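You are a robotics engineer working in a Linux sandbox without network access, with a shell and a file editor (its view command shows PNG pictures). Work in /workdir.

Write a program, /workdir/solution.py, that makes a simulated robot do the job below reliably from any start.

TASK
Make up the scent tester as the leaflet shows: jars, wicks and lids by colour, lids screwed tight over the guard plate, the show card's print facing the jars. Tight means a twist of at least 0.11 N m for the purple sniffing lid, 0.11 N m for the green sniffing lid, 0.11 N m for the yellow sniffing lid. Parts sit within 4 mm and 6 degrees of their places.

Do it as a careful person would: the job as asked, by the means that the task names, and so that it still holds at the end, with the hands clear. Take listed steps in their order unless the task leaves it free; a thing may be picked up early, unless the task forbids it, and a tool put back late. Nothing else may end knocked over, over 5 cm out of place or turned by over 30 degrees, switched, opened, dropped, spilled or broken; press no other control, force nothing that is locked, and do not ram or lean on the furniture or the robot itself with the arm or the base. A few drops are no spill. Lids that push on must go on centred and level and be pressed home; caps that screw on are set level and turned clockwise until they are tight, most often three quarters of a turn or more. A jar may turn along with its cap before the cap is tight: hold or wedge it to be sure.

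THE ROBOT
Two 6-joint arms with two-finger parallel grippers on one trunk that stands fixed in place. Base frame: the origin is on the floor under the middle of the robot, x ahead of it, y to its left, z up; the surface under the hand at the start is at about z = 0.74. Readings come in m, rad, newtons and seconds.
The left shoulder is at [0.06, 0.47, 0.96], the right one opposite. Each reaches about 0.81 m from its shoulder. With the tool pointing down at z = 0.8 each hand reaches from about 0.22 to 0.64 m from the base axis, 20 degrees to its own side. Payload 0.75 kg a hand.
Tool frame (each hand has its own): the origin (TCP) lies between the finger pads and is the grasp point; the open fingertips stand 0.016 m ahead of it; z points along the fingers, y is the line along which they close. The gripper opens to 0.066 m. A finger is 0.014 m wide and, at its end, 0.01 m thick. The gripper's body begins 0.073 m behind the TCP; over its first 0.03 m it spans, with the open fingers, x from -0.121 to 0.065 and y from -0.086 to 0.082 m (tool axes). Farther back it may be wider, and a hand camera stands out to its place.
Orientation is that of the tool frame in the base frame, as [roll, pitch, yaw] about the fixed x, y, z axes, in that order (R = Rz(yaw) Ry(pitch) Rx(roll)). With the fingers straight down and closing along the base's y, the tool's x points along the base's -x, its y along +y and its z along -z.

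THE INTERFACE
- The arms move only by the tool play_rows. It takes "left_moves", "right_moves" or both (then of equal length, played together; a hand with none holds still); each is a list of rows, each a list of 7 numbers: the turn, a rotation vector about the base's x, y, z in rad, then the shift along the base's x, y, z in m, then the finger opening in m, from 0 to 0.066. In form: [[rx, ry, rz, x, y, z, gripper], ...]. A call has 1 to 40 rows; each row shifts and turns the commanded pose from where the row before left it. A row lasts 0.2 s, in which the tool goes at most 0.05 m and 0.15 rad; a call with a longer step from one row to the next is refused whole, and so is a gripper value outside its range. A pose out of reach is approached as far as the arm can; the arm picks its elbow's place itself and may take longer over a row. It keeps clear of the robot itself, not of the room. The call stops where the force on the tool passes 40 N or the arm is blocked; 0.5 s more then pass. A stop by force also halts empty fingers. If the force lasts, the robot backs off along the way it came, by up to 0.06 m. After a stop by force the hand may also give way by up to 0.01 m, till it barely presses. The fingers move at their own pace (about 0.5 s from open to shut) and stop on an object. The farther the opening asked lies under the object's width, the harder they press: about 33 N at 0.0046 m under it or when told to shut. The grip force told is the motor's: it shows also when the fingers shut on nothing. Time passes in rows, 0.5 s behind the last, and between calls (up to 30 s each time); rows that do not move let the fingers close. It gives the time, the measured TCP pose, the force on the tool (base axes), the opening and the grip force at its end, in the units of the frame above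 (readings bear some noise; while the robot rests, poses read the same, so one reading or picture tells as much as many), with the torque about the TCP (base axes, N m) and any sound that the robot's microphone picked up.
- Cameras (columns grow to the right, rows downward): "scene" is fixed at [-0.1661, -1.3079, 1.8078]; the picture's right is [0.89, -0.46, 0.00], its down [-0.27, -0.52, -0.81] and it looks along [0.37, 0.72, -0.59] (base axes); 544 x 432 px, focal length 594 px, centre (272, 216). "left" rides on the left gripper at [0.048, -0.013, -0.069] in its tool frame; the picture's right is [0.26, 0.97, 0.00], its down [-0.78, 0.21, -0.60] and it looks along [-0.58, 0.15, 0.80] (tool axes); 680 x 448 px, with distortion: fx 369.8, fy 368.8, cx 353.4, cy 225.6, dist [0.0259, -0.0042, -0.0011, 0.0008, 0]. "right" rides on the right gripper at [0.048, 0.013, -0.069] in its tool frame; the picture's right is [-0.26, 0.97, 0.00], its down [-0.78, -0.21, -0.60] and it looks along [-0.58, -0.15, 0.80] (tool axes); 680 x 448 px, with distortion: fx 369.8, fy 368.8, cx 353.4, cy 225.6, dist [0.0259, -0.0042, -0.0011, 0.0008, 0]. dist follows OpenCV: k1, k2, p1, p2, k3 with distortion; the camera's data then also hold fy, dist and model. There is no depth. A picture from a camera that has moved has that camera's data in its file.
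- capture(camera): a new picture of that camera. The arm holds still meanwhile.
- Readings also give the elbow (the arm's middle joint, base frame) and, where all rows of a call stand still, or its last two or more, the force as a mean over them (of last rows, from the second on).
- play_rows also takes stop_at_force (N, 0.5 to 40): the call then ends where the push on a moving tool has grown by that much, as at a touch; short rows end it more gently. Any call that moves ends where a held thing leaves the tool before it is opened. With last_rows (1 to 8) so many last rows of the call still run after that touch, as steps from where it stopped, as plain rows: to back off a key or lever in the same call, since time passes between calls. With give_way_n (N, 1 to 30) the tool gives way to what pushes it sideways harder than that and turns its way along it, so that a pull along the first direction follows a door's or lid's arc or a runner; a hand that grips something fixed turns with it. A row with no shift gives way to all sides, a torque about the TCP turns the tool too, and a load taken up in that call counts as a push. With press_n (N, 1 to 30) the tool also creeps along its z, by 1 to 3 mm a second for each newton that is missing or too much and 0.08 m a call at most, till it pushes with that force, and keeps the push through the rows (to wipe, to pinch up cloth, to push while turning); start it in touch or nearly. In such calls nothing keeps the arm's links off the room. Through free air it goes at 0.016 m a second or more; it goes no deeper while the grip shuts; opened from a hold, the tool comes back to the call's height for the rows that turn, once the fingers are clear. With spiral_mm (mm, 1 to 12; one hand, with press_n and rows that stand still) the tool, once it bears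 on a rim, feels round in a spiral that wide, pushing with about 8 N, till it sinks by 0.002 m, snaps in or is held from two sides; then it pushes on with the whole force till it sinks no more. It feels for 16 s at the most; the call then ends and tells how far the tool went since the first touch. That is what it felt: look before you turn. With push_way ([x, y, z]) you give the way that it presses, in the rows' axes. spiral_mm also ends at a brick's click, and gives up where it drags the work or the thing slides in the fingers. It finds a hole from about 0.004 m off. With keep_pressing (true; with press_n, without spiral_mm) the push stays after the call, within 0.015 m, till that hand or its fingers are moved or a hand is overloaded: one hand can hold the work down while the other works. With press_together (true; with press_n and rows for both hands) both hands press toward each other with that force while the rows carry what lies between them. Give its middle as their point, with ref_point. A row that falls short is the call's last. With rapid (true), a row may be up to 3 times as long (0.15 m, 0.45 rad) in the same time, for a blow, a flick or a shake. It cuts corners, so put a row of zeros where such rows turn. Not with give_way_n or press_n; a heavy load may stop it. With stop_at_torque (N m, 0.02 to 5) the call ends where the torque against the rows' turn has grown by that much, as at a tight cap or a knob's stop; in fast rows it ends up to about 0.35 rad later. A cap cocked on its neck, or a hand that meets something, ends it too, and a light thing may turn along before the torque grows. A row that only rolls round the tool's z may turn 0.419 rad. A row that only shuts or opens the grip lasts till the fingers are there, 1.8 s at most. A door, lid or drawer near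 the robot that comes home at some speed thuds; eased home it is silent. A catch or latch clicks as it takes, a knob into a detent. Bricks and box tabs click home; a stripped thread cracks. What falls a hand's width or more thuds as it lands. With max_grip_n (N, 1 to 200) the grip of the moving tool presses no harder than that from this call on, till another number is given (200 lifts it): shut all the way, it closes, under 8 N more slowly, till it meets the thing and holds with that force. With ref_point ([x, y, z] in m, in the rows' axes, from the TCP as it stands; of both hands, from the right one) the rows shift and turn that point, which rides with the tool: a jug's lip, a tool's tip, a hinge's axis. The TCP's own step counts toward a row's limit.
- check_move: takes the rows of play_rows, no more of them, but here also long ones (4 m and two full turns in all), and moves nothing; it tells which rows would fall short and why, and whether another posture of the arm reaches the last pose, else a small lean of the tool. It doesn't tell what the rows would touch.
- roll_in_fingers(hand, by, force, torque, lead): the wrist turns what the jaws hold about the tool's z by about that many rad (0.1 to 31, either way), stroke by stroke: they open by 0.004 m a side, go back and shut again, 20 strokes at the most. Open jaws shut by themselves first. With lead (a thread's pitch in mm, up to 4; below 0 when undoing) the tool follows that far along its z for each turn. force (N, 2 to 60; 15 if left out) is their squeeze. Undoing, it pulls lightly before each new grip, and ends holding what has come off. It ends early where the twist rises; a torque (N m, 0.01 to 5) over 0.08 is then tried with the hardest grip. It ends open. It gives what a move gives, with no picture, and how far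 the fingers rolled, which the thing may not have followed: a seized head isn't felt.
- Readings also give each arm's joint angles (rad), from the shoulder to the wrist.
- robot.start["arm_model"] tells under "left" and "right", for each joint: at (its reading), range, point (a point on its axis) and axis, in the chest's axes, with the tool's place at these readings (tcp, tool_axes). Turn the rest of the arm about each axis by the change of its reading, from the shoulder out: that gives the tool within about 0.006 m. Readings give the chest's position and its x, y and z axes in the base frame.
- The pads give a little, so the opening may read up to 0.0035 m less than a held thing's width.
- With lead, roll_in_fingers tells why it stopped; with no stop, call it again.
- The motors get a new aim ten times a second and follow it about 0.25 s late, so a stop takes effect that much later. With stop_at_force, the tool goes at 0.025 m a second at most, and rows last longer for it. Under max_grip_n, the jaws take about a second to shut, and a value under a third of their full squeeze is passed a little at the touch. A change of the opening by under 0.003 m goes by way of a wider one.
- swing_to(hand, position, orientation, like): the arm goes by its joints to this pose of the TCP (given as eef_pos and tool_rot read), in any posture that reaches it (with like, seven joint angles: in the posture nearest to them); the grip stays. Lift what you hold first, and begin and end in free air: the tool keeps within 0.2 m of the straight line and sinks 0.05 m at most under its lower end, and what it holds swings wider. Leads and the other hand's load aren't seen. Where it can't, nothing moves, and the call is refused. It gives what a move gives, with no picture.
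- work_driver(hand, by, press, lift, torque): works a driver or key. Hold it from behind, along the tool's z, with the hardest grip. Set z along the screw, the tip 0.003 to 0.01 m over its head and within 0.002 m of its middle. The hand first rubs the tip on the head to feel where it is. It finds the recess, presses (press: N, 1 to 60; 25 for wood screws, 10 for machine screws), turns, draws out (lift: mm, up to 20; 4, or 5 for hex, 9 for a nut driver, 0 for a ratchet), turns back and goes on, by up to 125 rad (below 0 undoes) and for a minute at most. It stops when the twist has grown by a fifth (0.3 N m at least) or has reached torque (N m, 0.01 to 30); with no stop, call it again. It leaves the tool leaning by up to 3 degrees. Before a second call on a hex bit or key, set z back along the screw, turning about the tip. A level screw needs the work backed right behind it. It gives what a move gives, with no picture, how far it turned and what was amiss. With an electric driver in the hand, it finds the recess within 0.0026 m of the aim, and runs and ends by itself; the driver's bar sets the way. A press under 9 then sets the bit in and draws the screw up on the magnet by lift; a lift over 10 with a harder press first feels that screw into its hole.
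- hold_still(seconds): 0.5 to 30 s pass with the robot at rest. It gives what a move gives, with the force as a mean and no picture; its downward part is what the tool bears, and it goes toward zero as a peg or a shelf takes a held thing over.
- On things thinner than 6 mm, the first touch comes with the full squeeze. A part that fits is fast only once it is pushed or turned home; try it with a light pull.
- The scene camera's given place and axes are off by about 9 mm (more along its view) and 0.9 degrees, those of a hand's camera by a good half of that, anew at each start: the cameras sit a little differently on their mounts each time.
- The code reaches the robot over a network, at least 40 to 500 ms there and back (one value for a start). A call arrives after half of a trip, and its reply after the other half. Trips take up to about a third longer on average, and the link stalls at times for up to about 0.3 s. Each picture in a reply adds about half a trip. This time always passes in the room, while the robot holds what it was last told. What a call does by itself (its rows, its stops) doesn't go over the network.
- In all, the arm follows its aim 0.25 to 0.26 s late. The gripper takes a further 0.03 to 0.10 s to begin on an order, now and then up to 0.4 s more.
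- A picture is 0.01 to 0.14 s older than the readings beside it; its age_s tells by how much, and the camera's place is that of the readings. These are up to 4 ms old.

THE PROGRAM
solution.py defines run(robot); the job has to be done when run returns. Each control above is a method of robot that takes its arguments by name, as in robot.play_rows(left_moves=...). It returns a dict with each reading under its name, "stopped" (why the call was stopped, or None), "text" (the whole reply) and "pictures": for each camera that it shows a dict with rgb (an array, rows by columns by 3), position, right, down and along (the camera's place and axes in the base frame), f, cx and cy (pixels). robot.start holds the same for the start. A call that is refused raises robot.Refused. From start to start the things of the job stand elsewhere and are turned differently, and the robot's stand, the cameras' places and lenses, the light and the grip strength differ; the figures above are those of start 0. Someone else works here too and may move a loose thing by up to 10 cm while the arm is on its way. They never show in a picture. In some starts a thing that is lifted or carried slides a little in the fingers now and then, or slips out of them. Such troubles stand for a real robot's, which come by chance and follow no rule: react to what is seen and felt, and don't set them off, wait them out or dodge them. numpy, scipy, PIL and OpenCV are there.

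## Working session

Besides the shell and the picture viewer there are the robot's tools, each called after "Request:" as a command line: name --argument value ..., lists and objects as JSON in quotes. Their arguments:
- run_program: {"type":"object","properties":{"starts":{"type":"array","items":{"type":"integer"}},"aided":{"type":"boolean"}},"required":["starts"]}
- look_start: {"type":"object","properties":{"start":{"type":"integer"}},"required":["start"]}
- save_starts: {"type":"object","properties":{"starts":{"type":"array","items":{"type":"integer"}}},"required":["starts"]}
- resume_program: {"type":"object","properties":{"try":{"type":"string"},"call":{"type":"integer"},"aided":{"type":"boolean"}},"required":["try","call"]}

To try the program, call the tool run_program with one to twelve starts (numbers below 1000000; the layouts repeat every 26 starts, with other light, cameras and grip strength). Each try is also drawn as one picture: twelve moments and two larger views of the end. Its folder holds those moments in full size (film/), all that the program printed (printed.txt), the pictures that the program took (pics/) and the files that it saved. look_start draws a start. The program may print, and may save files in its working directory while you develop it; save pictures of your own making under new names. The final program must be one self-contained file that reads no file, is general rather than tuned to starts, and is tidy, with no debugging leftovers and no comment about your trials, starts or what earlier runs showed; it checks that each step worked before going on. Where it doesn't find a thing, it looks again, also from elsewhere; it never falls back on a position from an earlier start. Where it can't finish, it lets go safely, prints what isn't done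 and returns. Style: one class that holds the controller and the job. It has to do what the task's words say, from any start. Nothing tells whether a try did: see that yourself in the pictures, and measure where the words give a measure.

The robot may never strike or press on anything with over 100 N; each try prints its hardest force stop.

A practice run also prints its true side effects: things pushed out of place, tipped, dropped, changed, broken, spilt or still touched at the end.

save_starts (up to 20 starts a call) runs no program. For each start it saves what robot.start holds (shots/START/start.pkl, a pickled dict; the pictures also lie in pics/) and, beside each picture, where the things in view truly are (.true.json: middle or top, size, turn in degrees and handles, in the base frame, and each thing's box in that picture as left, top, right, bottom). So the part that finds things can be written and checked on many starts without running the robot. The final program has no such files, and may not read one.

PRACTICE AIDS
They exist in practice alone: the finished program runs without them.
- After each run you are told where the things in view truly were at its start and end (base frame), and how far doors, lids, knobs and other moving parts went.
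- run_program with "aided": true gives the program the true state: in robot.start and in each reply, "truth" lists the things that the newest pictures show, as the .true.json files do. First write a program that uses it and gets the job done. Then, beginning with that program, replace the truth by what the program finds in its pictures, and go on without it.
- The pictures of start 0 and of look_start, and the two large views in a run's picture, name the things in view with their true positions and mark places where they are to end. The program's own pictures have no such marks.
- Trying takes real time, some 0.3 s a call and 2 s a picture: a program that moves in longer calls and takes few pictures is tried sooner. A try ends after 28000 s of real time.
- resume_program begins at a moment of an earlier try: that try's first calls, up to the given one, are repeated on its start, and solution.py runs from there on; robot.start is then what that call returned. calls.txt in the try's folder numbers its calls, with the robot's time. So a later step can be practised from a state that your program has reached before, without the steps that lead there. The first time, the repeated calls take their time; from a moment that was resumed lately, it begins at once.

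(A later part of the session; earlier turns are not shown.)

Request:
run_program --starts '[600012,600018,600023,600005,600007,600009,600019,600021,600016,600006,600024,600038]'

```text
start 600012: the program ran to its end; ended at 1106 s after 583 calls; force stops 0; side effects: none; picture: runs/053_start600012/film.png
truly, at the start (base frame, m): tester base middle [0.403, -0.053, 0.754], turned 63.0 degrees; purple scent jar middle [0.602, 0.156, 0.77], turned -66.0 degrees; purple scent wick middle [0.64, 0.237, 0.762], turned -32.0 degrees; green scent jar middle [0.389, 0.142, 0.77], turned 106.0 degrees; green scent wick middle [0.444, 0.292, 0.762], turned 72.0 degrees; yellow scent jar middle [0.517, 0.108, 0.77], turned -162.0 degrees; yellow scent wick middle [0.489, 0.271, 0.762], turned 40.0 degrees; guard plate middle [0.604, 0.001, 0.747], turned 79.0 degrees; teal show card middle [0.59, -0.225, 0.801], turned -91.0 degrees; purple sniffing lid middle [0.467, -0.315, 0.748], turned -156.0 degrees; green sniffing lid middle [0.51, -0.23, 0.748], turned 122.0 degrees; yellow sniffing lid middle [0.433, -0.233, 0.748], turned -62.0 degrees; card holder middle [0.591, -0.225, 0.752], turned -91.0 degrees; small left-foot grey bear slipper middle [0.387, 0.461, 0.773], turned -88.0 degrees
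truly, at the end (base frame, m): tester base middle [0.403, -0.053, 0.754], turned 63.0 degrees; guard plate middle [0.412, -0.056, 0.792], turned 63.0 degrees; teal show card middle [0.349, -0.025, 0.807], turned 63.0 degrees; purple sniffing lid middle [0.382, -0.116, 0.809], turned -152.0 degrees; green sniffing lid middle [0.412, -0.057, 0.809], turned -166.0 degrees; yellow sniffing lid middle [0.441, 0.002, 0.809], turned -44.0 degrees; small left-foot grey bear slipper middle [0.387, 0.461, 0.773], turned -88.0 degrees; small right-foot purple rabbit slipper middle [0.388, 0.558, 0.768], turned 85.0 degrees; deep shelf board middle [0.396, -0.638, 0.753], turned -90.0 degrees; purple size ticket middle [0.541, 0.455, 0.767], turned -90.0 degrees; grey size ticket middle [0.577, 0.455, 0.767], turned -90.0 degrees; shallow shelf board middle [0.531, -0.638, 0.753], turned -90.0 degrees; ticket holder middle [0.595, 0.455, 0.75], turned -90.0 degrees; pink size ticket middle [0.613, 0.455, 0.767], turned -90.0 degrees
Hitch: the left arm was stopped: stopped in row 9 (left hand): the held thing left the tool; the commanded pose is now the measured one.
Hitch: the yellow jar isn't where it was.
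The scent tester is made up.

start 600018: the program ran to its end; ended at 1615 s after 722 calls; force stops 0; side effects: none; picture: runs/053_start600018/film.png
truly, at the start (base frame, m): tester base middle [0.451, -0.074, 0.754], turned 161.0 degrees; purple scent jar middle [0.564, 0.121, 0.77], turned 5.0 degrees; purple scent wick middle [0.412, 0.167, 0.762], turned -110.0 degrees; green scent jar middle [0.384, 0.076, 0.77], turned -167.0 degrees; green scent wick middle [0.663, 0.232, 0.762], turned -155.0 degrees; yellow scent jar middle [0.491, 0.133, 0.77], turned 127.0 degrees; yellow scent wick middle [0.417, 0.257, 0.762], turned -122.0 degrees; guard plate middle [0.61, -0.07, 0.747], turned -88.0 degrees; teal show card middle [0.576, -0.357, 0.801], turned -92.0 degrees; purple sniffing lid middle [0.457, -0.346, 0.748], turned 133.0 degrees; green sniffing lid middle [0.46, -0.234, 0.748], turned 92.0 degrees; yellow sniffing lid middle [0.393, -0.256, 0.748], turned -70.0 degrees; small left-foot grey bear slipper middle [0.387, 0.411, 0.773], turned -88.0 degrees; card holder middle [0.578, -0.357, 0.752], turned -92.0 degrees
truly, at the end (base frame, m): tester base middle [0.451, -0.074, 0.754], turned 161.0 degrees; purple scent jar middle [0.517, -0.086, 0.782], turned 70.0 degrees; green scent jar middle [0.454, -0.065, 0.782], turned 160.0 degrees; yellow scent jar middle [0.392, -0.043, 0.782], turned 159.0 degrees; guard plate middle [0.454, -0.064, 0.792], turned 161.0 degrees; teal show card middle [0.433, -0.128, 0.807], turned 161.0 degrees; purple sniffing lid middle [0.517, -0.086, 0.809], turned 159.0 degrees; green sniffing lid middle [0.454, -0.065, 0.809], turned 83.0 degrees; yellow sniffing lid middle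 [0.392, -0.043, 0.809], turned -58.0 degrees; purple size ticket middle [0.541, 0.405, 0.767], turned -90.0 degrees; deep shelf board middle [0.397, -0.688, 0.753], turned -90.0 degrees; grey size ticket middle [0.577, 0.405, 0.767], turned -90.0 degrees; card holder middle [0.575, -0.357, 0.752], turned -92.0 degrees; ticket holder middle [0.595, 0.405, 0.75], turned -90.0 degrees; pink size ticket middle [0.613, 0.405, 0.767], turned -90.0 degrees
Hitch: the left arm was stopped: stopped in row 17 (left hand): the held thing left the tool; the commanded pose is now the measured one.
Hitch: the purple jar isn't where it was.
Hitch: the purple jar can't be made out in the fingers.
Hitch: the purple jar isn't where it was.
Hitch: the purple lid isn't where it was.
The scent tester is made up.

start 600023: the program ran to its end; ended at 1031 s after 580 calls; force stops 0; side effects: none; picture: runs/053_start600023/film.png
truly, at the start (base frame, m): tester base middle [0.479, 0.005, 0.754], turned -94.0 degrees; purple scent jar middle [0.592, 0.163, 0.77], turned -160.0 degrees; purple scent wick middle [0.508, 0.185, 0.762], turned 90.0 degrees; green scent jar middle [0.352, 0.063, 0.77], turned 149.0 degrees; green scent wick middle [0.651, 0.185, 0.762], turned 18.0 degrees; yellow scent jar middle [0.45, 0.184, 0.77], turned -121.0 degrees; yellow scent wick middle [0.45, 0.262, 0.762], turned 37.0 degrees; guard plate middle [0.614, -0.041, 0.747], turned -86.0 degrees; teal show card middle [0.591, -0.279, 0.801], turned -91.0 degrees; purple sniffing lid middle [0.456, -0.304, 0.748], turned 177.0 degrees; green sniffing lid middle [0.53, -0.141, 0.748], turned 94.0 degrees; yellow sniffing lid middle [0.444, -0.149, 0.748], turned -148.0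 degrees; card holder middle [0.592, -0.279, 0.752], turned -91.0 degrees; small left-foot grey bear slipper middle [0.387, 0.461, 0.773], turned -88.0 degrees
truly, at the end (base frame, m): tester base middle [0.479, 0.005, 0.754], turned -94.0 degrees; purple scent jar middle [0.475, 0.072, 0.782], turned -94.0 degrees; green scent jar middle [0.47, 0.006, 0.782], turned 85.0 degrees; guard plate middle [0.471, 0.007, 0.792], turned -95.0 degrees; teal show card middle [0.539, 0.0, 0.807], turned -94.0 degrees; purple sniffing lid middle [0.475, 0.072, 0.809], turned -64.0 degrees; green sniffing lid middle [0.47, 0.006, 0.809], turned 118.0 degrees; yellow sniffing lid middle [0.465, -0.06, 0.809], turned -135.0 degrees; deep shelf board middle [0.396, -0.638, 0.753], turned -90.0 degrees; shallow shelf board middle [0.531, -0.638, 0.753], turned -90.0 degrees
The scent tester is made up.

start 600005: the program ran to its end; ended at 1060 s after 598 calls; force stops 0; side effects: none; picture: runs/053_start600005/film.png
truly, at the start (base frame, m): tester base middle [0.435, -0.055, 0.754], turned 44.0 degrees; purple scent jar middle [0.56, 0.102, 0.77], turned -172.0 degrees; purple scent wick middle [0.627, 0.119, 0.762], turned 113.0 degrees; green scent jar middle [0.456, 0.204, 0.77], turned -38.0 degrees; green scent wick middle [0.685, 0.121, 0.762], turned 148.0 degrees; yellow scent jar middle [0.444, 0.121, 0.77], turned 160.0 degrees; yellow scent wick middle [0.512, 0.181, 0.762], turned 80.0 degrees; guard plate middle [0.65, -0.077, 0.747], turned -102.0 degrees; teal show card middle [0.637, -0.309, 0.801], turned -90.0 degrees; purple sniffing lid middle [0.352, -0.272, 0.748], turned 137.0 degrees; green sniffing lid middle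 [0.564, -0.243, 0.748], turned -38.0 degrees; yellow sniffing lid middle [0.47, -0.256, 0.748], turned 170.0 degrees; card holder middle [0.638, -0.309, 0.752], turned -90.0 degrees; small left-foot grey bear slipper middle [0.387, 0.411, 0.773], turned -88.0 degrees
truly, at the end (base frame, m): tester base middle [0.435, -0.054, 0.754], turned 45.0 degrees; purple scent jar middle [0.395, -0.108, 0.782], turned 135.0 degrees; guard plate middle [0.441, -0.061, 0.792], turned -136.0 degrees; teal show card middle [0.396, -0.015, 0.807], turned 45.0 degrees; purple sniffing lid middle [0.395, -0.108, 0.809], turned 162.0 degrees; deep shelf board middle [0.397, -0.688, 0.753], turned -90.0 degrees; ticket holder middle [0.595, 0.405, 0.75], turned -90.0 degrees
Hitch: the right arm was stopped: stopped in row 5 (right hand): the held thing left the tool; the commanded pose is now the measured one.
The scent tester is made up.

start 600007: the program ran to its end; ended at 1097 s after 600 calls; force stops 0; side effects: none; picture: runs/053_start600007/film.png
truly, at the start (base frame, m): tester base middle [0.501, -0.092, 0.754], turned 178.0 degrees; purple scent jar middle [0.673, 0.085, 0.77], turned 76.0 degrees; purple scent wick middle [0.576, 0.174, 0.762], turned 62.0 degrees; green scent jar middle [0.452, 0.105, 0.77], turned -156.0 degrees; green scent wick middle [0.673, 0.159, 0.762], turned 64.0 degrees; yellow scent jar middle [0.546, 0.081, 0.77], turned -143.0 degrees; yellow scent wick middle [0.48, 0.167, 0.762], turned 37.0 degrees; guard plate middle [0.679, -0.161, 0.747], turned -102.0 degrees; teal show card middle [0.687, -0.373, 0.801], turned -88.0 degrees; purple sniffing lid middle [0.526, -0.365, 0.748], turned -124.0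 degrees; green sniffing lid middle [0.553, -0.254, 0.748], turned -75.0 degrees; yellow sniffing lid middle [0.469, -0.291, 0.748], turned 78.0 degrees; long carton tray middle [0.487, 0.7, 0.753], turned -90.0 degrees; small right-foot purple rabbit slipper middle [0.488, 0.458, 0.768], turned 85.0 degrees; small left-foot grey bear slipper middle [0.487, 0.361, 0.773], turned -88.0 degrees
truly, at the end (base frame, m): tester base middle [0.501, -0.092, 0.754], turned 178.0 degrees; purple scent jar middle [0.568, -0.084, 0.782], turned 88.0 degrees; green scent jar middle [0.502, -0.082, 0.782], turned 177.0 degrees; yellow scent jar middle [0.436, -0.08, 0.782], turned 177.0 degrees; guard plate middle [0.501, -0.082, 0.792], turned 178.0 degrees; teal show card middle [0.5, -0.149, 0.807], turned 178.0 degrees; purple sniffing lid middle [0.568, -0.084, 0.809], turned -26.0 degrees; green sniffing lid middle [0.502, -0.082, 0.809], turned -40.0 degrees; yellow sniffing lid middle [0.436, -0.08, 0.809], turned 112.0 degrees; small left-foot grey bear slipper middle [0.487, 0.361, 0.773], turned -88.0 degrees
The scent tester is made up.

start 600009: the program ran to its end; ended at 1100 s after 563 calls; force stops 0; side effects: none; picture: runs/053_start600009/film.png
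truly, at the start (base frame, m): tester base middle [0.438, -0.029, 0.754], turned 136.0 degrees; purple scent jar middle [0.641, 0.184, 0.77], turned 30.0 degrees; purple scent wick middle [0.651, 0.266, 0.762], turned 134.0 degrees; green scent jar middle [0.396, 0.13, 0.77], turned 175.0 degrees; green scent wick middle [0.51, 0.161, 0.762], turned 42.0 degrees; yellow scent jar middle [0.429, 0.205, 0.77], turned 98.0 degrees; yellow scent wick middle [0.45, 0.265, 0.762], turned 0.0 degrees; guard plate middle [0.598, 0.017, 0.747], turned -92.0 degrees; teal show card middle [0.617, -0.267, 0.801], turned -98.0 degrees; purple sniffing lid middle [0.437, -0.316, 0.748], turned 14.0 degrees; green sniffing lid middle [0.49, -0.218, 0.748], turned 134.0 degrees; yellow sniffing lid middle [0.403, -0.219, 0.748], turned 120.0 degrees; small left-foot grey bear slipper middle [0.387, 0.461, 0.773], turned -88.0 degrees; purple size ticket middle [0.541, 0.455, 0.767], turned -90.0 degrees; grey size ticket middle [0.577, 0.455, 0.767], turned -90.0 degrees; pink size ticket middle [0.613, 0.455, 0.767], turned -90.0 degrees
truly, at the end (base frame, m): tester base middle [0.438, -0.029, 0.754], turned 136.0 degrees; purple scent jar middle [0.492, -0.068, 0.782], turned 46.0 degrees; green scent jar middle [0.444, -0.022, 0.782], turned 136.0 degrees; yellow scent jar middle [0.398, 0.024, 0.782], turned 44.0 degrees; guard plate middle [0.444, -0.022, 0.792], turned -45.0 degrees; teal show card middle [0.399, -0.069, 0.807], turned 136.0 degrees; purple sniffing lid middle [0.492, -0.068, 0.809], turned 65.0 degrees; green sniffing lid middle [0.444, -0.022, 0.809], turned 164.0 degrees; yellow sniffing lid middle [0.398, 0.024, 0.809], turned 164.0 degrees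; small left-foot grey bear slipper middle [0.387, 0.461, 0.773], turned -88.0 degrees; small right-foot purple rabbit slipper middle [0.388, 0.558, 0.768], turned 85.0 degrees; deep shelf board middle [0.396, -0.638, 0.753], turned -90.0 degrees; purple size ticket middle [0.541, 0.455, 0.767], turned -90.0 degrees; grey size ticket middle [0.577, 0.455, 0.767], turned -90.0 degrees; ticket holder middle [0.595, 0.455, 0.75], turned -90.0 degrees; pink size ticket middle [0.613, 0.455, 0.767], turned -90.0 degrees
The scent tester is made up.

start 600019: the program ran to its end; ended at 1220 s after 671 calls; force stops 0; side effects: none; picture: runs/053_start600019/film.png
truly, at the start (base frame, m): tester base middle [0.454, -0.048, 0.754], turned 3.0 degrees; purple scent jar middle [0.722, 0.148, 0.77], turned 27.0 degrees; purple scent wick middle [0.387, 0.225, 0.762], turned 100.0 degrees; green scent jar middle [0.473, 0.075, 0.77], turned 125.0 degrees; green scent wick middle [0.642, 0.192, 0.762], turned -117.0 degrees; yellow scent jar middle [0.446, 0.164, 0.77], turned -8.0 degrees; yellow scent wick middle [0.532, 0.177, 0.762], turned 78.0 degrees; guard plate middle [0.617, -0.012, 0.747], turned -87.0 degrees; teal show card middle [0.618, -0.23, 0.801], turned -88.0 degrees; purple sniffing lid middle [0.387, -0.295, 0.748], turned -1.0 degrees; green sniffing lid middle [0.511, -0.241, 0.748], turned 50.0 degrees; yellow sniffing lid middle [0.355, -0.224, 0.748], turned 14.0 degrees; card holder middle [0.619, -0.23, 0.752], turned -88.0 degrees; tester leaflet middle [0.776, -0.111, 0.873], turned -87.0 degrees
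truly, at the end (base frame, m): tester base middle [0.454, -0.048, 0.754], turned 3.0 degrees; purple scent jar middle [0.389, -0.061, 0.782], turned 2.0 degrees; guard plate middle [0.455, -0.058, 0.792], turned 3.0 degrees; teal show card middle [0.451, 0.011, 0.807], turned 3.0 degrees; purple sniffing lid middle [0.389, -0.061, 0.809], turned 40.0 degrees; deep shelf board middle [0.396, -0.638, 0.753], turned -90.0 degrees; shallow shelf board middle [0.531, -0.638, 0.753], turned -90.0 degrees
Hitch: the purple lid isn't where it was.
Hitch: no way was found to take the purple lid to its place.
The scent tester is made up.

start 600021: the program ran to its end; ended at 1173 s after 629 calls; force stops 0; side effects: none; picture: runs/053_start600021/film.png
truly, at the start (base frame, m): tester base middle [0.403, -0.055, 0.754], turned 85.0 degrees; purple scent jar middle [0.527, -0.086, 0.77], turned 107.0 degrees; purple scent wick middle [0.482, 0.132, 0.762], turned 71.0 degrees; green scent jar middle [0.35, 0.166, 0.77], turned -114.0 degrees; green scent wick middle [0.694, 0.2, 0.762], turned 42.0 degrees; yellow scent jar middle [0.544, 0.135, 0.77], turned -115.0 degrees; yellow scent wick middle [0.423, 0.127, 0.762], turned -140.0 degrees; guard plate middle [0.608, -0.054, 0.747], turned -92.0 degrees; teal show card middle [0.599, -0.295, 0.801], turned -90.0 degrees; purple sniffing lid middle [0.509, -0.336, 0.748], turned -150.0 degrees; green sniffing lid middle [0.527, -0.237, 0.748], turned -1.0 degrees; yellow sniffing lid middle [0.428, -0.261, 0.748], turned -17.0 degrees; card holder middle [0.6, -0.295, 0.752], turned -90.0 degrees; small left-foot grey bear slipper middle [0.387, 0.411, 0.773], turned -88.0 degrees
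truly, at the end (base frame, m): tester base middle [0.396, -0.067, 0.754], turned 82.0 degrees; purple scent jar middle [0.397, -0.133, 0.782], turned 171.0 degrees; yellow scent jar middle [0.416, -0.003, 0.782], turned 170.0 degrees; guard plate middle [0.406, -0.068, 0.792], turned 81.0 degrees; teal show card middle [0.341, -0.059, 0.807], turned 82.0 degrees; purple sniffing lid middle [0.397, -0.133, 0.809], turned -133.0 degrees; green sniffing lid middle [0.406, -0.068, 0.809], turned 64.0 degrees; yellow sniffing lid middle [0.416, -0.003, 0.809], turned 21.0 degrees; small left-foot grey bear slipper middle [0.387, 0.411, 0.773], turned -88.0 degrees; small right-foot purple rabbit slipper middle [0.388, 0.508, 0.768], turned 85.0 degrees; purple size ticket middle [0.541, 0.405, 0.767], turned -90.0 degrees; deep shelf board middle [0.396, -0.688, 0.753], turned -90.0 degrees; grey size ticket middle [0.577, 0.405, 0.767], turned -90.0 degrees; ticket holder middle [0.595, 0.405, 0.75], turned -90.0 degrees; pink size ticket middle [0.613, 0.405, 0.767], turned -90.0 degrees
Hitch: the purple lid doesn't sit right.
Hitch: the right arm was stopped: stopped in row 28 (right hand): the held thing left the tool; the commanded pose is now the measured one.
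Hitch: the purple lid isn't where it was.
The scent tester is made up.

start 600016: the program ran to its end; ended at 1099 s after 551 calls; force stops 0; side effects: none; picture: runs/053_start600016/film.png
truly, at the start (base frame, m): tester base middle [0.481, -0.157, 0.754], turned 86.0 degrees; purple scent jar middle [0.542, 0.008, 0.77], turned 94.0 degrees; purple scent wick middle [0.405, 0.083, 0.762], turned 64.0 degrees; green scent jar middle [0.407, 0.018, 0.77], turned 136.0 degrees; yellow scent jar middle [0.56, 0.09, 0.77], turned -76.0 degrees; yellow scent wick middle [0.531, 0.183, 0.762], turned 17.0 degrees; guard plate middle [0.63, -0.087, 0.747], turned -82.0 degrees; teal show card middle [0.64, -0.344, 0.801], turned -77.0 degrees; purple sniffing lid middle [0.411, -0.356, 0.748], turned 24.0 degrees; green sniffing lid middle [0.525, -0.342, 0.748], turned 32.0 degrees; long carton tray middle [0.387, 0.7, 0.753], turned -90.0 degrees; small right-foot purple rabbit slipper middle [0.388, 0.458, 0.768], turned 85.0 degrees; card holder middle [0.641, -0.343, 0.752], turned -77.0 degrees; small left-foot grey bear slipper middle [0.387, 0.361, 0.773], turned -88.0 degrees
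truly, at the end (base frame, m): tester base middle [0.48, -0.158, 0.754], turned 86.0 degrees; guard plate middle [0.49, -0.158, 0.792], turned -94.0 degrees; teal show card middle [0.423, -0.153, 0.807], turned 86.0 degrees; small right-foot purple rabbit slipper middle [0.388, 0.458, 0.768], turned 85.0 degrees; small left-foot grey bear slipper middle [0.387, 0.361, 0.773], turned -88.0 degrees; purple size ticket middle [0.541, 0.355, 0.767], turned -90.0 degrees; long carton tray middle [0.387, 0.7, 0.753], turned -90.0 degrees; grey size ticket middle [0.577, 0.355, 0.767], turned -90.0 degrees; deep shelf board middle [0.396, -0.738, 0.753], turned -90.0 degrees
The scent tester is made up.

start 600006: the program ran to its end; ended at 1077 s after 589 calls; force stops 0; side effects: none; picture: runs/053_start600006/film.png
truly, at the start (base frame, m): tester base middle [0.448, -0.035, 0.754], turned 85.0 degrees; purple scent jar middle [0.659, 0.216, 0.77], turned 54.0 degrees; purple scent wick middle [0.591, 0.175, 0.762], turned -137.0 degrees; green scent jar middle [0.373, 0.125, 0.77], turned 0.0 degrees; green scent wick middle [0.501, 0.242, 0.762], turned 113.0 degrees; yellow scent jar middle [0.666, 0.12, 0.77], turned -14.0 degrees; yellow scent wick middle [0.337, 0.189, 0.762], turned -122.0 degrees; guard plate middle [0.59, -0.008, 0.747], turned -86.0 degrees; teal show card middle [0.659, -0.226, 0.801], turned -89.0 degrees; purple sniffing lid middle [0.368, -0.308, 0.748], turned 87.0 degrees; green sniffing lid middle [0.366, -0.196, 0.748], turned 127.0 degrees; yellow sniffing lid middle [0.525, -0.238, 0.748], turned -63.0 degrees
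truly, at the end (base frame, m): tester base middle [0.448, -0.035, 0.754], turned 85.0 degrees; yellow scent jar middle [0.463, 0.03, 0.782], turned -97.0 degrees; guard plate middle [0.457, -0.035, 0.792], turned -96.0 degrees; teal show card middle [0.39, -0.03, 0.807], turned 85.0 degrees; purple sniffing lid middle [0.452, -0.102, 0.809], turned 131.0 degrees; green sniffing lid middle [0.458, -0.036, 0.809], turned 138.0 degrees; yellow sniffing lid middle [0.463, 0.03, 0.809], turned -92.0 degrees; small left-foot grey bear slipper middle [0.387, 0.461, 0.773], turned -88.0 degrees; small right-foot purple rabbit slipper middle [0.388, 0.558, 0.768], turned 85.0 degrees; deep shelf board middle [0.396, -0.638, 0.753], turned -90.0 degrees; purple size ticket middle [0.541, 0.455, 0.767], turned -90.0 degrees; grey size ticket middle [0.577, 0.455, 0.767], turned -90.0 degrees; ticket holder middle [0.595, 0.455, 0.75], turned -90.0 degrees; pink size ticket middle [0.613, 0.455, 0.767], turned -90.0 degrees; shallow shelf board middle [0.531, -0.638, 0.753], turned -90.0 degrees
Hitch: the plate won't go into its place.
Hitch: the plate has swung in the fingers.
Hitch: the purple lid won't go into its place.
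The scent tester is made up.

start 600024: the program ran to its end; ended at 1011 s after 544 calls; force stops 0; side effects: none; picture: runs/053_start600024/film.png
truly, at the start (base frame, m): tester base middle [0.449, -0.147, 0.754], turned -5.0 degrees; purple scent jar middle [0.625, 0.083, 0.77], turned -9.0 degrees; purple scent wick middle [0.482, 0.172, 0.762], turned 57.0 degrees; green scent jar middle [0.391, 0.036, 0.77], turned 98.0 degrees; green scent wick middle [0.653, 0.138, 0.762], turned -49.0 degrees; yellow scent jar middle [0.469, -0.009, 0.77], turned -27.0 degrees; yellow scent wick middle [0.404, 0.11, 0.762], turned 60.0 degrees; guard plate middle [0.627, -0.069, 0.747], turned -82.0 degrees; teal show card middle [0.53, -0.394, 0.801], turned -111.0 degrees; purple sniffing lid middle [0.364, -0.439, 0.748], turned -15.0 degrees; green sniffing lid middle [0.429, -0.278, 0.748], turned -166.0 degrees; yellow sniffing lid middle [0.356, -0.293, 0.748], turned 85.0 degrees; card holder middle [0.531, -0.394, 0.752], turned -111.0 degrees; small left-foot grey bear slipper middle [0.387, 0.361, 0.773], turned -88.0 degrees; grey size ticket middle [0.577, 0.355, 0.767], turned -90.0 degrees
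truly, at the end (base frame, m): tester base middle [0.449, -0.147, 0.754], turned -5.0 degrees; purple scent jar middle [0.382, -0.151, 0.782], turned -96.0 degrees; guard plate middle [0.446, -0.156, 0.792], turned 174.0 degrees; teal show card middle [0.453, -0.09, 0.807], turned -5.0 degrees; purple sniffing lid middle [0.382, -0.151, 0.809], turned 3.0 degrees; green sniffing lid middle [0.448, -0.156, 0.809], turned -141.0 degrees; yellow sniffing lid middle [0.513, -0.163, 0.809], turned 110.0 degrees; small right-foot purple rabbit slipper middle [0.388, 0.458, 0.768], turned 85.0 degrees; small left-foot grey bear slipper middle [0.387, 0.361, 0.773], turned -88.0 degrees; purple size ticket middle [0.541, 0.355, 0.767], turned -90.0 degrees; card holder middle [0.531, -0.394, 0.752], turned -111.0 degrees; long carton tray middle [0.387, 0.7, 0.753], turned -90.0 degrees; grey size ticket middle [0.577, 0.355, 0.767], turned -90.0 degrees; deep shelf board middle [0.396, -0.738, 0.753], turned -90.0 degrees; ticket holder middle [0.595, 0.355, 0.75], turned -90.0 degrees; pink size ticket middle [0.613, 0.355, 0.767], turned -90.0 degrees
Hitch: the right arm was stopped: stopped in row 37 (right hand): the held thing left the tool; the commanded pose is now the measured one.
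The scent tester is made up.

start 600038: the program ran to its end; ended at 1177 s after 563 calls; force stops 0; side effects: none; picture: runs/053_start600038/film.png
truly, at the start (base frame, m): tester base middle [0.403, -0.053, 0.754], turned 63.0 degrees; purple scent jar middle [0.602, 0.156, 0.77], turned -66.0 degrees; purple scent wick middle [0.64, 0.237, 0.762], turned -32.0 degrees; green scent jar middle [0.389, 0.142, 0.77], turned 106.0 degrees; green scent wick middle [0.444, 0.292, 0.762], turned 72.0 degrees; yellow scent jar middle [0.517, 0.108, 0.77], turned -162.0 degrees; yellow scent wick middle [0.489, 0.271, 0.762], turned 40.0 degrees; guard plate middle [0.604, 0.001, 0.747], turned 79.0 degrees; teal show card middle [0.59, -0.225, 0.801], turned -91.0 degrees; purple sniffing lid middle [0.467, -0.315, 0.748], turned -156.0 degrees; green sniffing lid middle [0.51, -0.23, 0.748], turned 122.0 degrees; yellow sniffing lid middle [0.433, -0.233, 0.748], turned -62.0 degrees; small left-foot grey bear slipper middle [0.387, 0.461, 0.773], turned -88.0 degrees; card holder middle [0.591, -0.225, 0.752], turned -91.0 degrees; purple size ticket middle [0.541, 0.455, 0.767], turned -90.0 degrees
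truly, at the end (base frame, m): tester base middle [0.403, -0.053, 0.754], turned 63.0 degrees; purple scent jar middle [0.383, -0.116, 0.782], turned -27.0 degrees; green scent jar middle [0.412, -0.058, 0.782], turned 153.0 degrees; yellow scent jar middle [0.442, 0.002, 0.782], turned -118.0 degrees; guard plate middle [0.413, -0.057, 0.792], turned 63.0 degrees; teal show card middle [0.349, -0.026, 0.807], turned 63.0 degrees; purple sniffing lid middle [0.383, -0.116, 0.809], turned -158.0 degrees; green sniffing lid middle [0.412, -0.058, 0.809], turned -171.0 degrees; yellow sniffing lid middle [0.442, 0.002, 0.809], turned -49.0 degrees; deep shelf board middle [0.396, -0.638, 0.753], turned -90.0 degrees; shallow shelf board middle [0.531, -0.638, 0.753], turned -90.0 degrees
The scent tester is made up.
```

```bash
cd /workdir/dev; cmp final_053.py /workdir/solution.py && echo same; wc -l /workdir/solution.py; ls /workdir | head -30; cat pm2.py; ls /workdir/tries 2>/dev/null | tail -14
```

```text
same
1946 /workdir/solution.py
dev
pics
runs
shots
solution.py
start0
import sys,glob,cv2,numpy as np
run=sys.argv[1]; cols=int(sys.argv[2]); ids=[int(a) for a in sys.argv[3:]]
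F={int(f.split('/')[-1].split('_')[0]):f for f in glob.glob('/workdir/runs/%s/pics/*.png'%run)}
w=1360//cols; ims=[]
for i in ids:
    f=F[i]; im=cv2.resize(cv2.imread(f),(w,w*448//680),interpolation=cv2.INTER_AREA); im=(255*(im/255)**.8).astype(np.uint8)
    cv2.putText(im,f.split('/')[-1][:-4],(4,16),0,.55,(0,255,255),2); ims.append(im)
ims+=[0*ims[0]]*(-len(ims)%cols)
cv2.imwrite('/tmp/o.png',np.vstack([np.hstack(ims[i:i+cols]) for i in range(0,len(ims),cols)]))
```

```bash
cd /workdir/runs; ls -d 053*; for s in 600005 600019 600016; do ls 053_start$s; ls 053_start$s/pics/*.png | tail -6; tail -25 053_start$s/printed.txt; done
```

```text
053_start600005
053_start600006
053_start600007
053_start600009
053_start600012
053_start600016
053_start600018
053_start600019
053_start600021
053_start600023
053_start600024
053_start600038
calls.txt
film
film.png
pics
printed.txt
solution.py
053_start600005/pics/636_right.png
053_start600005/pics/639_right.png
053_start600005/pics/640_left.png
053_start600005/pics/642_right.png
053_start600005/pics/643_left.png
053_start600005/pics/648_left.png
Hitch: the right arm was stopped: stopped in row 5 (right hand): the held thing left the tool; the commanded pose is now the measured one.
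The scent tester is made up.
calls.txt
film
film.png
pics
printed.txt
solution.py
053_start600019/pics/711_right.png
053_start600019/pics/715_right.png
053_start600019/pics/716_left.png
053_start600019/pics/718_right.png
053_start600019/pics/719_left.png
053_start600019/pics/724_left.png
Hitch: the purple lid isn't where it was.
Hitch: no way was found to take the purple lid to its place.
The scent tester is made up.
calls.txt
film
film.png
pics
printed.txt
solution.py
053_start600016/pics/585_right.png
053_start600016/pics/593_right.png
053_start600016/pics/594_left.png
053_start600016/pics/596_right.png
053_start600016/pics/597_left.png
053_start600016/pics/602_left.png
The scent tester is made up.
```

```bash
cd /workdir/dev; python3 pm2.py 053_start600005 2 640 642 643 648; cp /tmp/o.png /tmp/a.png; python3 pm2.py 053_start600019 2 716 718 719 724; cp /tmp/o.png /tmp/b.png; python3 pm2.py 053_start600016 2 594 596 597 602; cp /tmp/o.png /tmp/c.png
```

```text
(no output)
```

View /tmp/a.png

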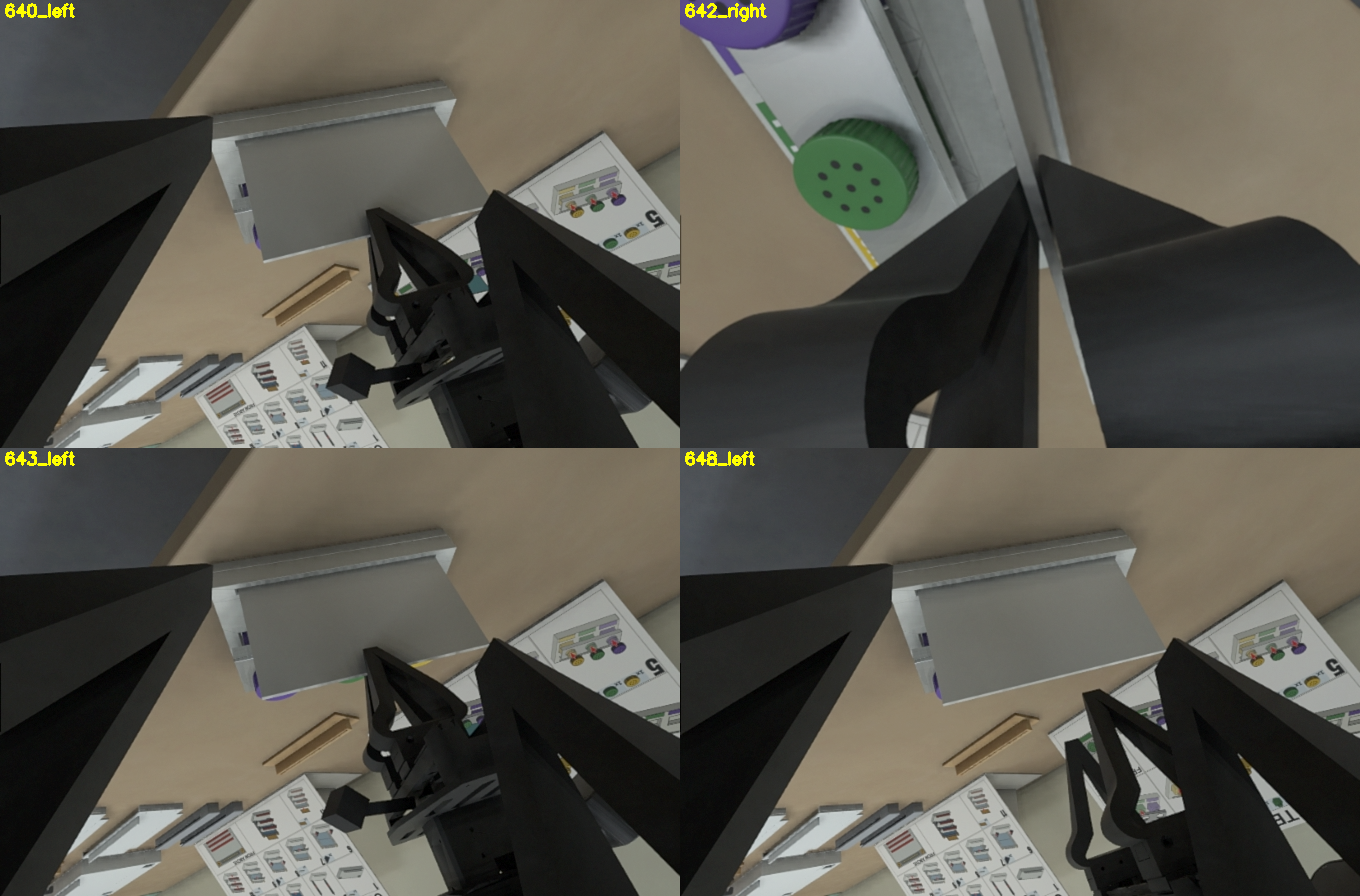

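View /tmp/b.png

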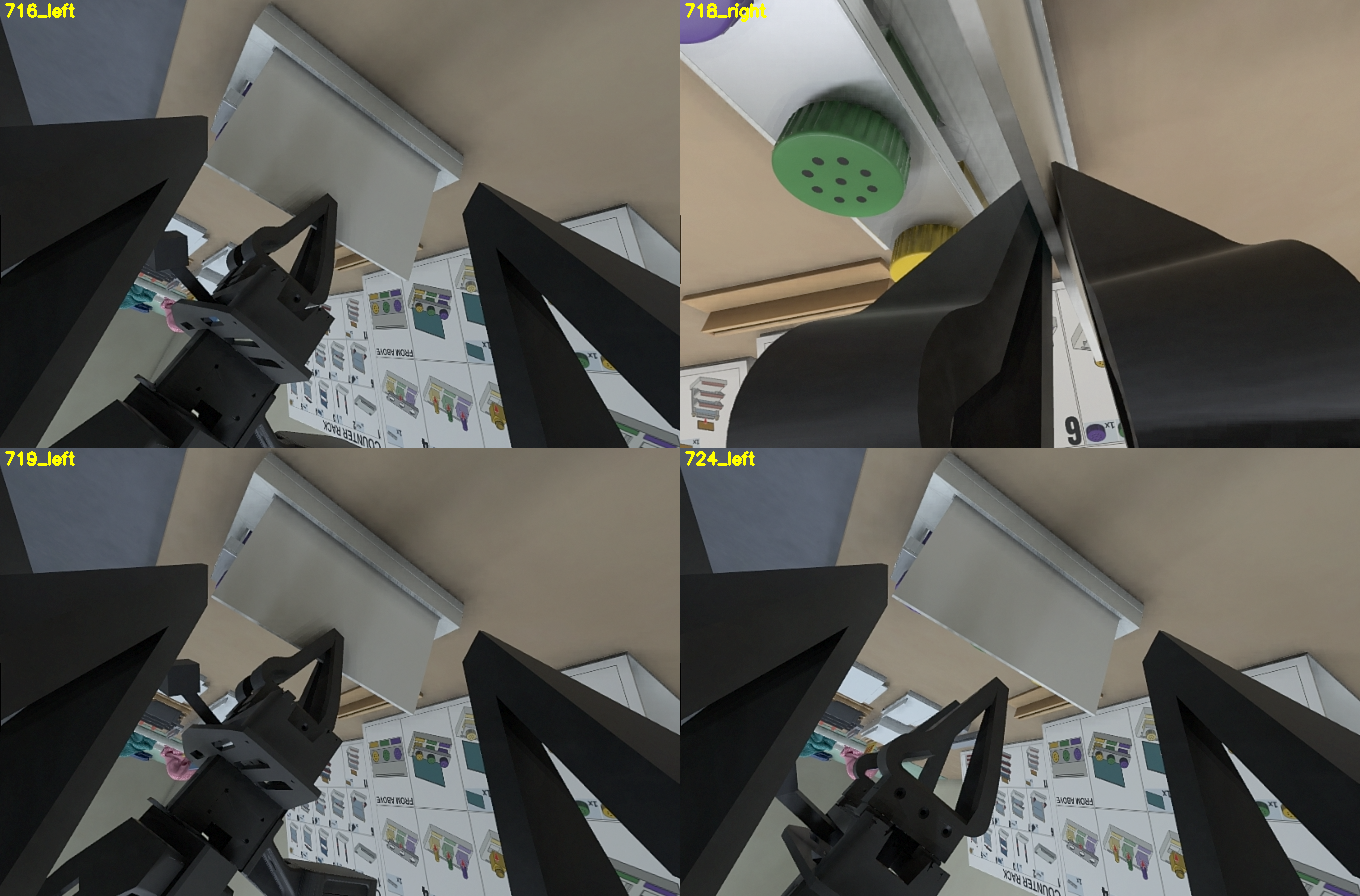

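View /tmp/c.png

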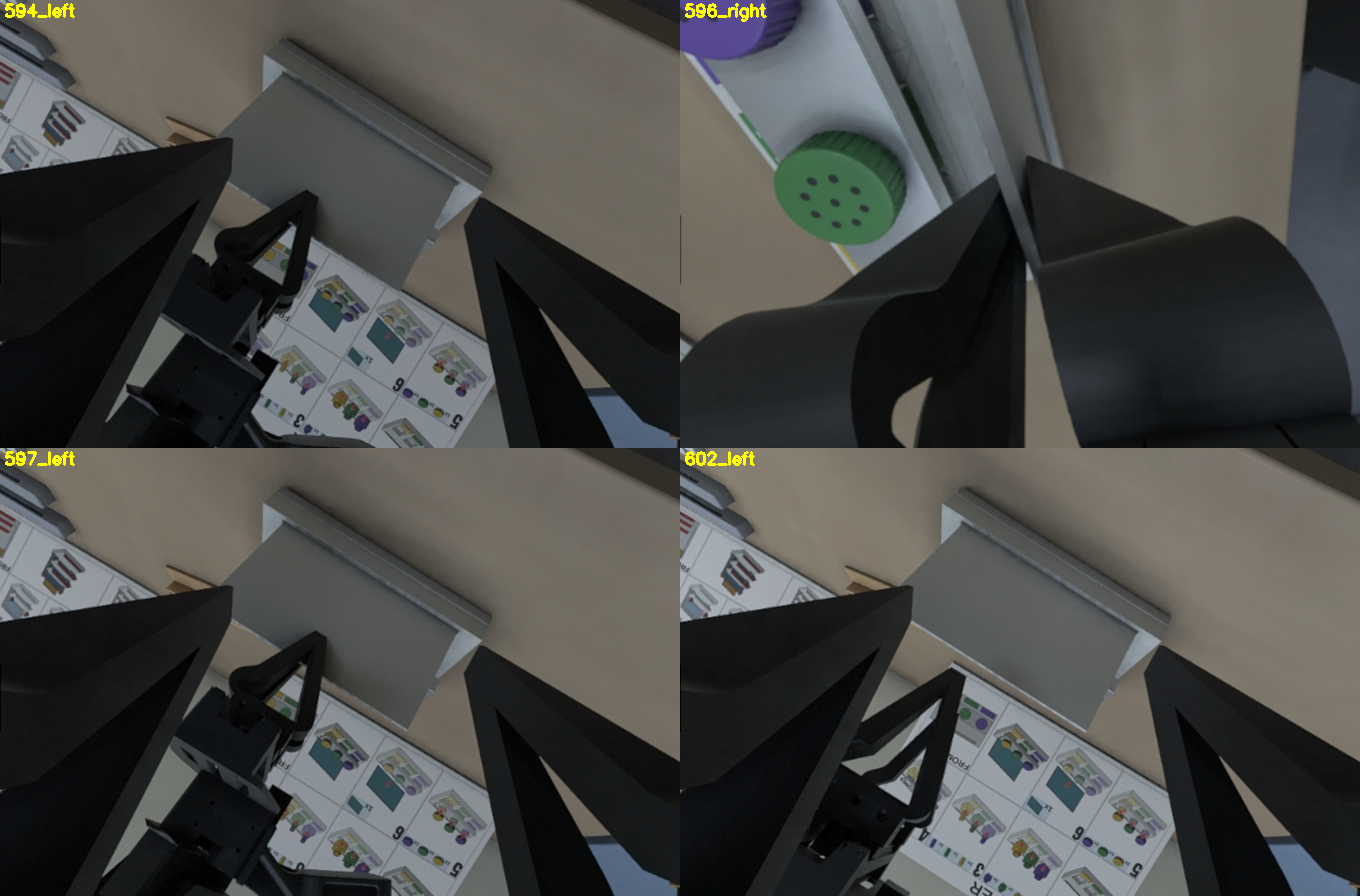

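```bash
cd /workdir/runs; ls 053_start600016/pics/*.png | tail -24 | xargs -n1 basename | tr '\n' ' '; echo; ls 053_start600005/pics/*.png | tail -24| xargs -n1 basename | tr '\n' ' '; ls 053_start600016/film
```

```text
483_right.png 485_right.png 488_right.png 494_right.png 497_right.png 503_right.png 511_right.png 513_right.png 529_right.png 542_right.png 555_right.png 565_right.png 568_right.png 571_right.png 575_right.png 578_right.png 579_left.png 582_right.png 585_right.png 593_right.png 594_left.png 596_right.png 597_left.png 602_left.png 
516_right.png 527_right.png 539_right.png 550_right.png 562_right.png 571_right.png 578_right.png 593_right.png 604_right.png 613_right.png 615_right.png 617_right.png 621_right.png 625_right.png 626_left.png 629_right.png 630_left.png 631_right.png 636_right.png 639_right.png 640_left.png 642_right.png 643_left.png 648_left.png 00_0s.png
01_42s.png
02_84s.png
03_111s.png
04_177s.png
05_268s.png
06_373s.png
07_514s.png
08_713s.png
09_838s.png
10_984s.png
11_1099s.png
```

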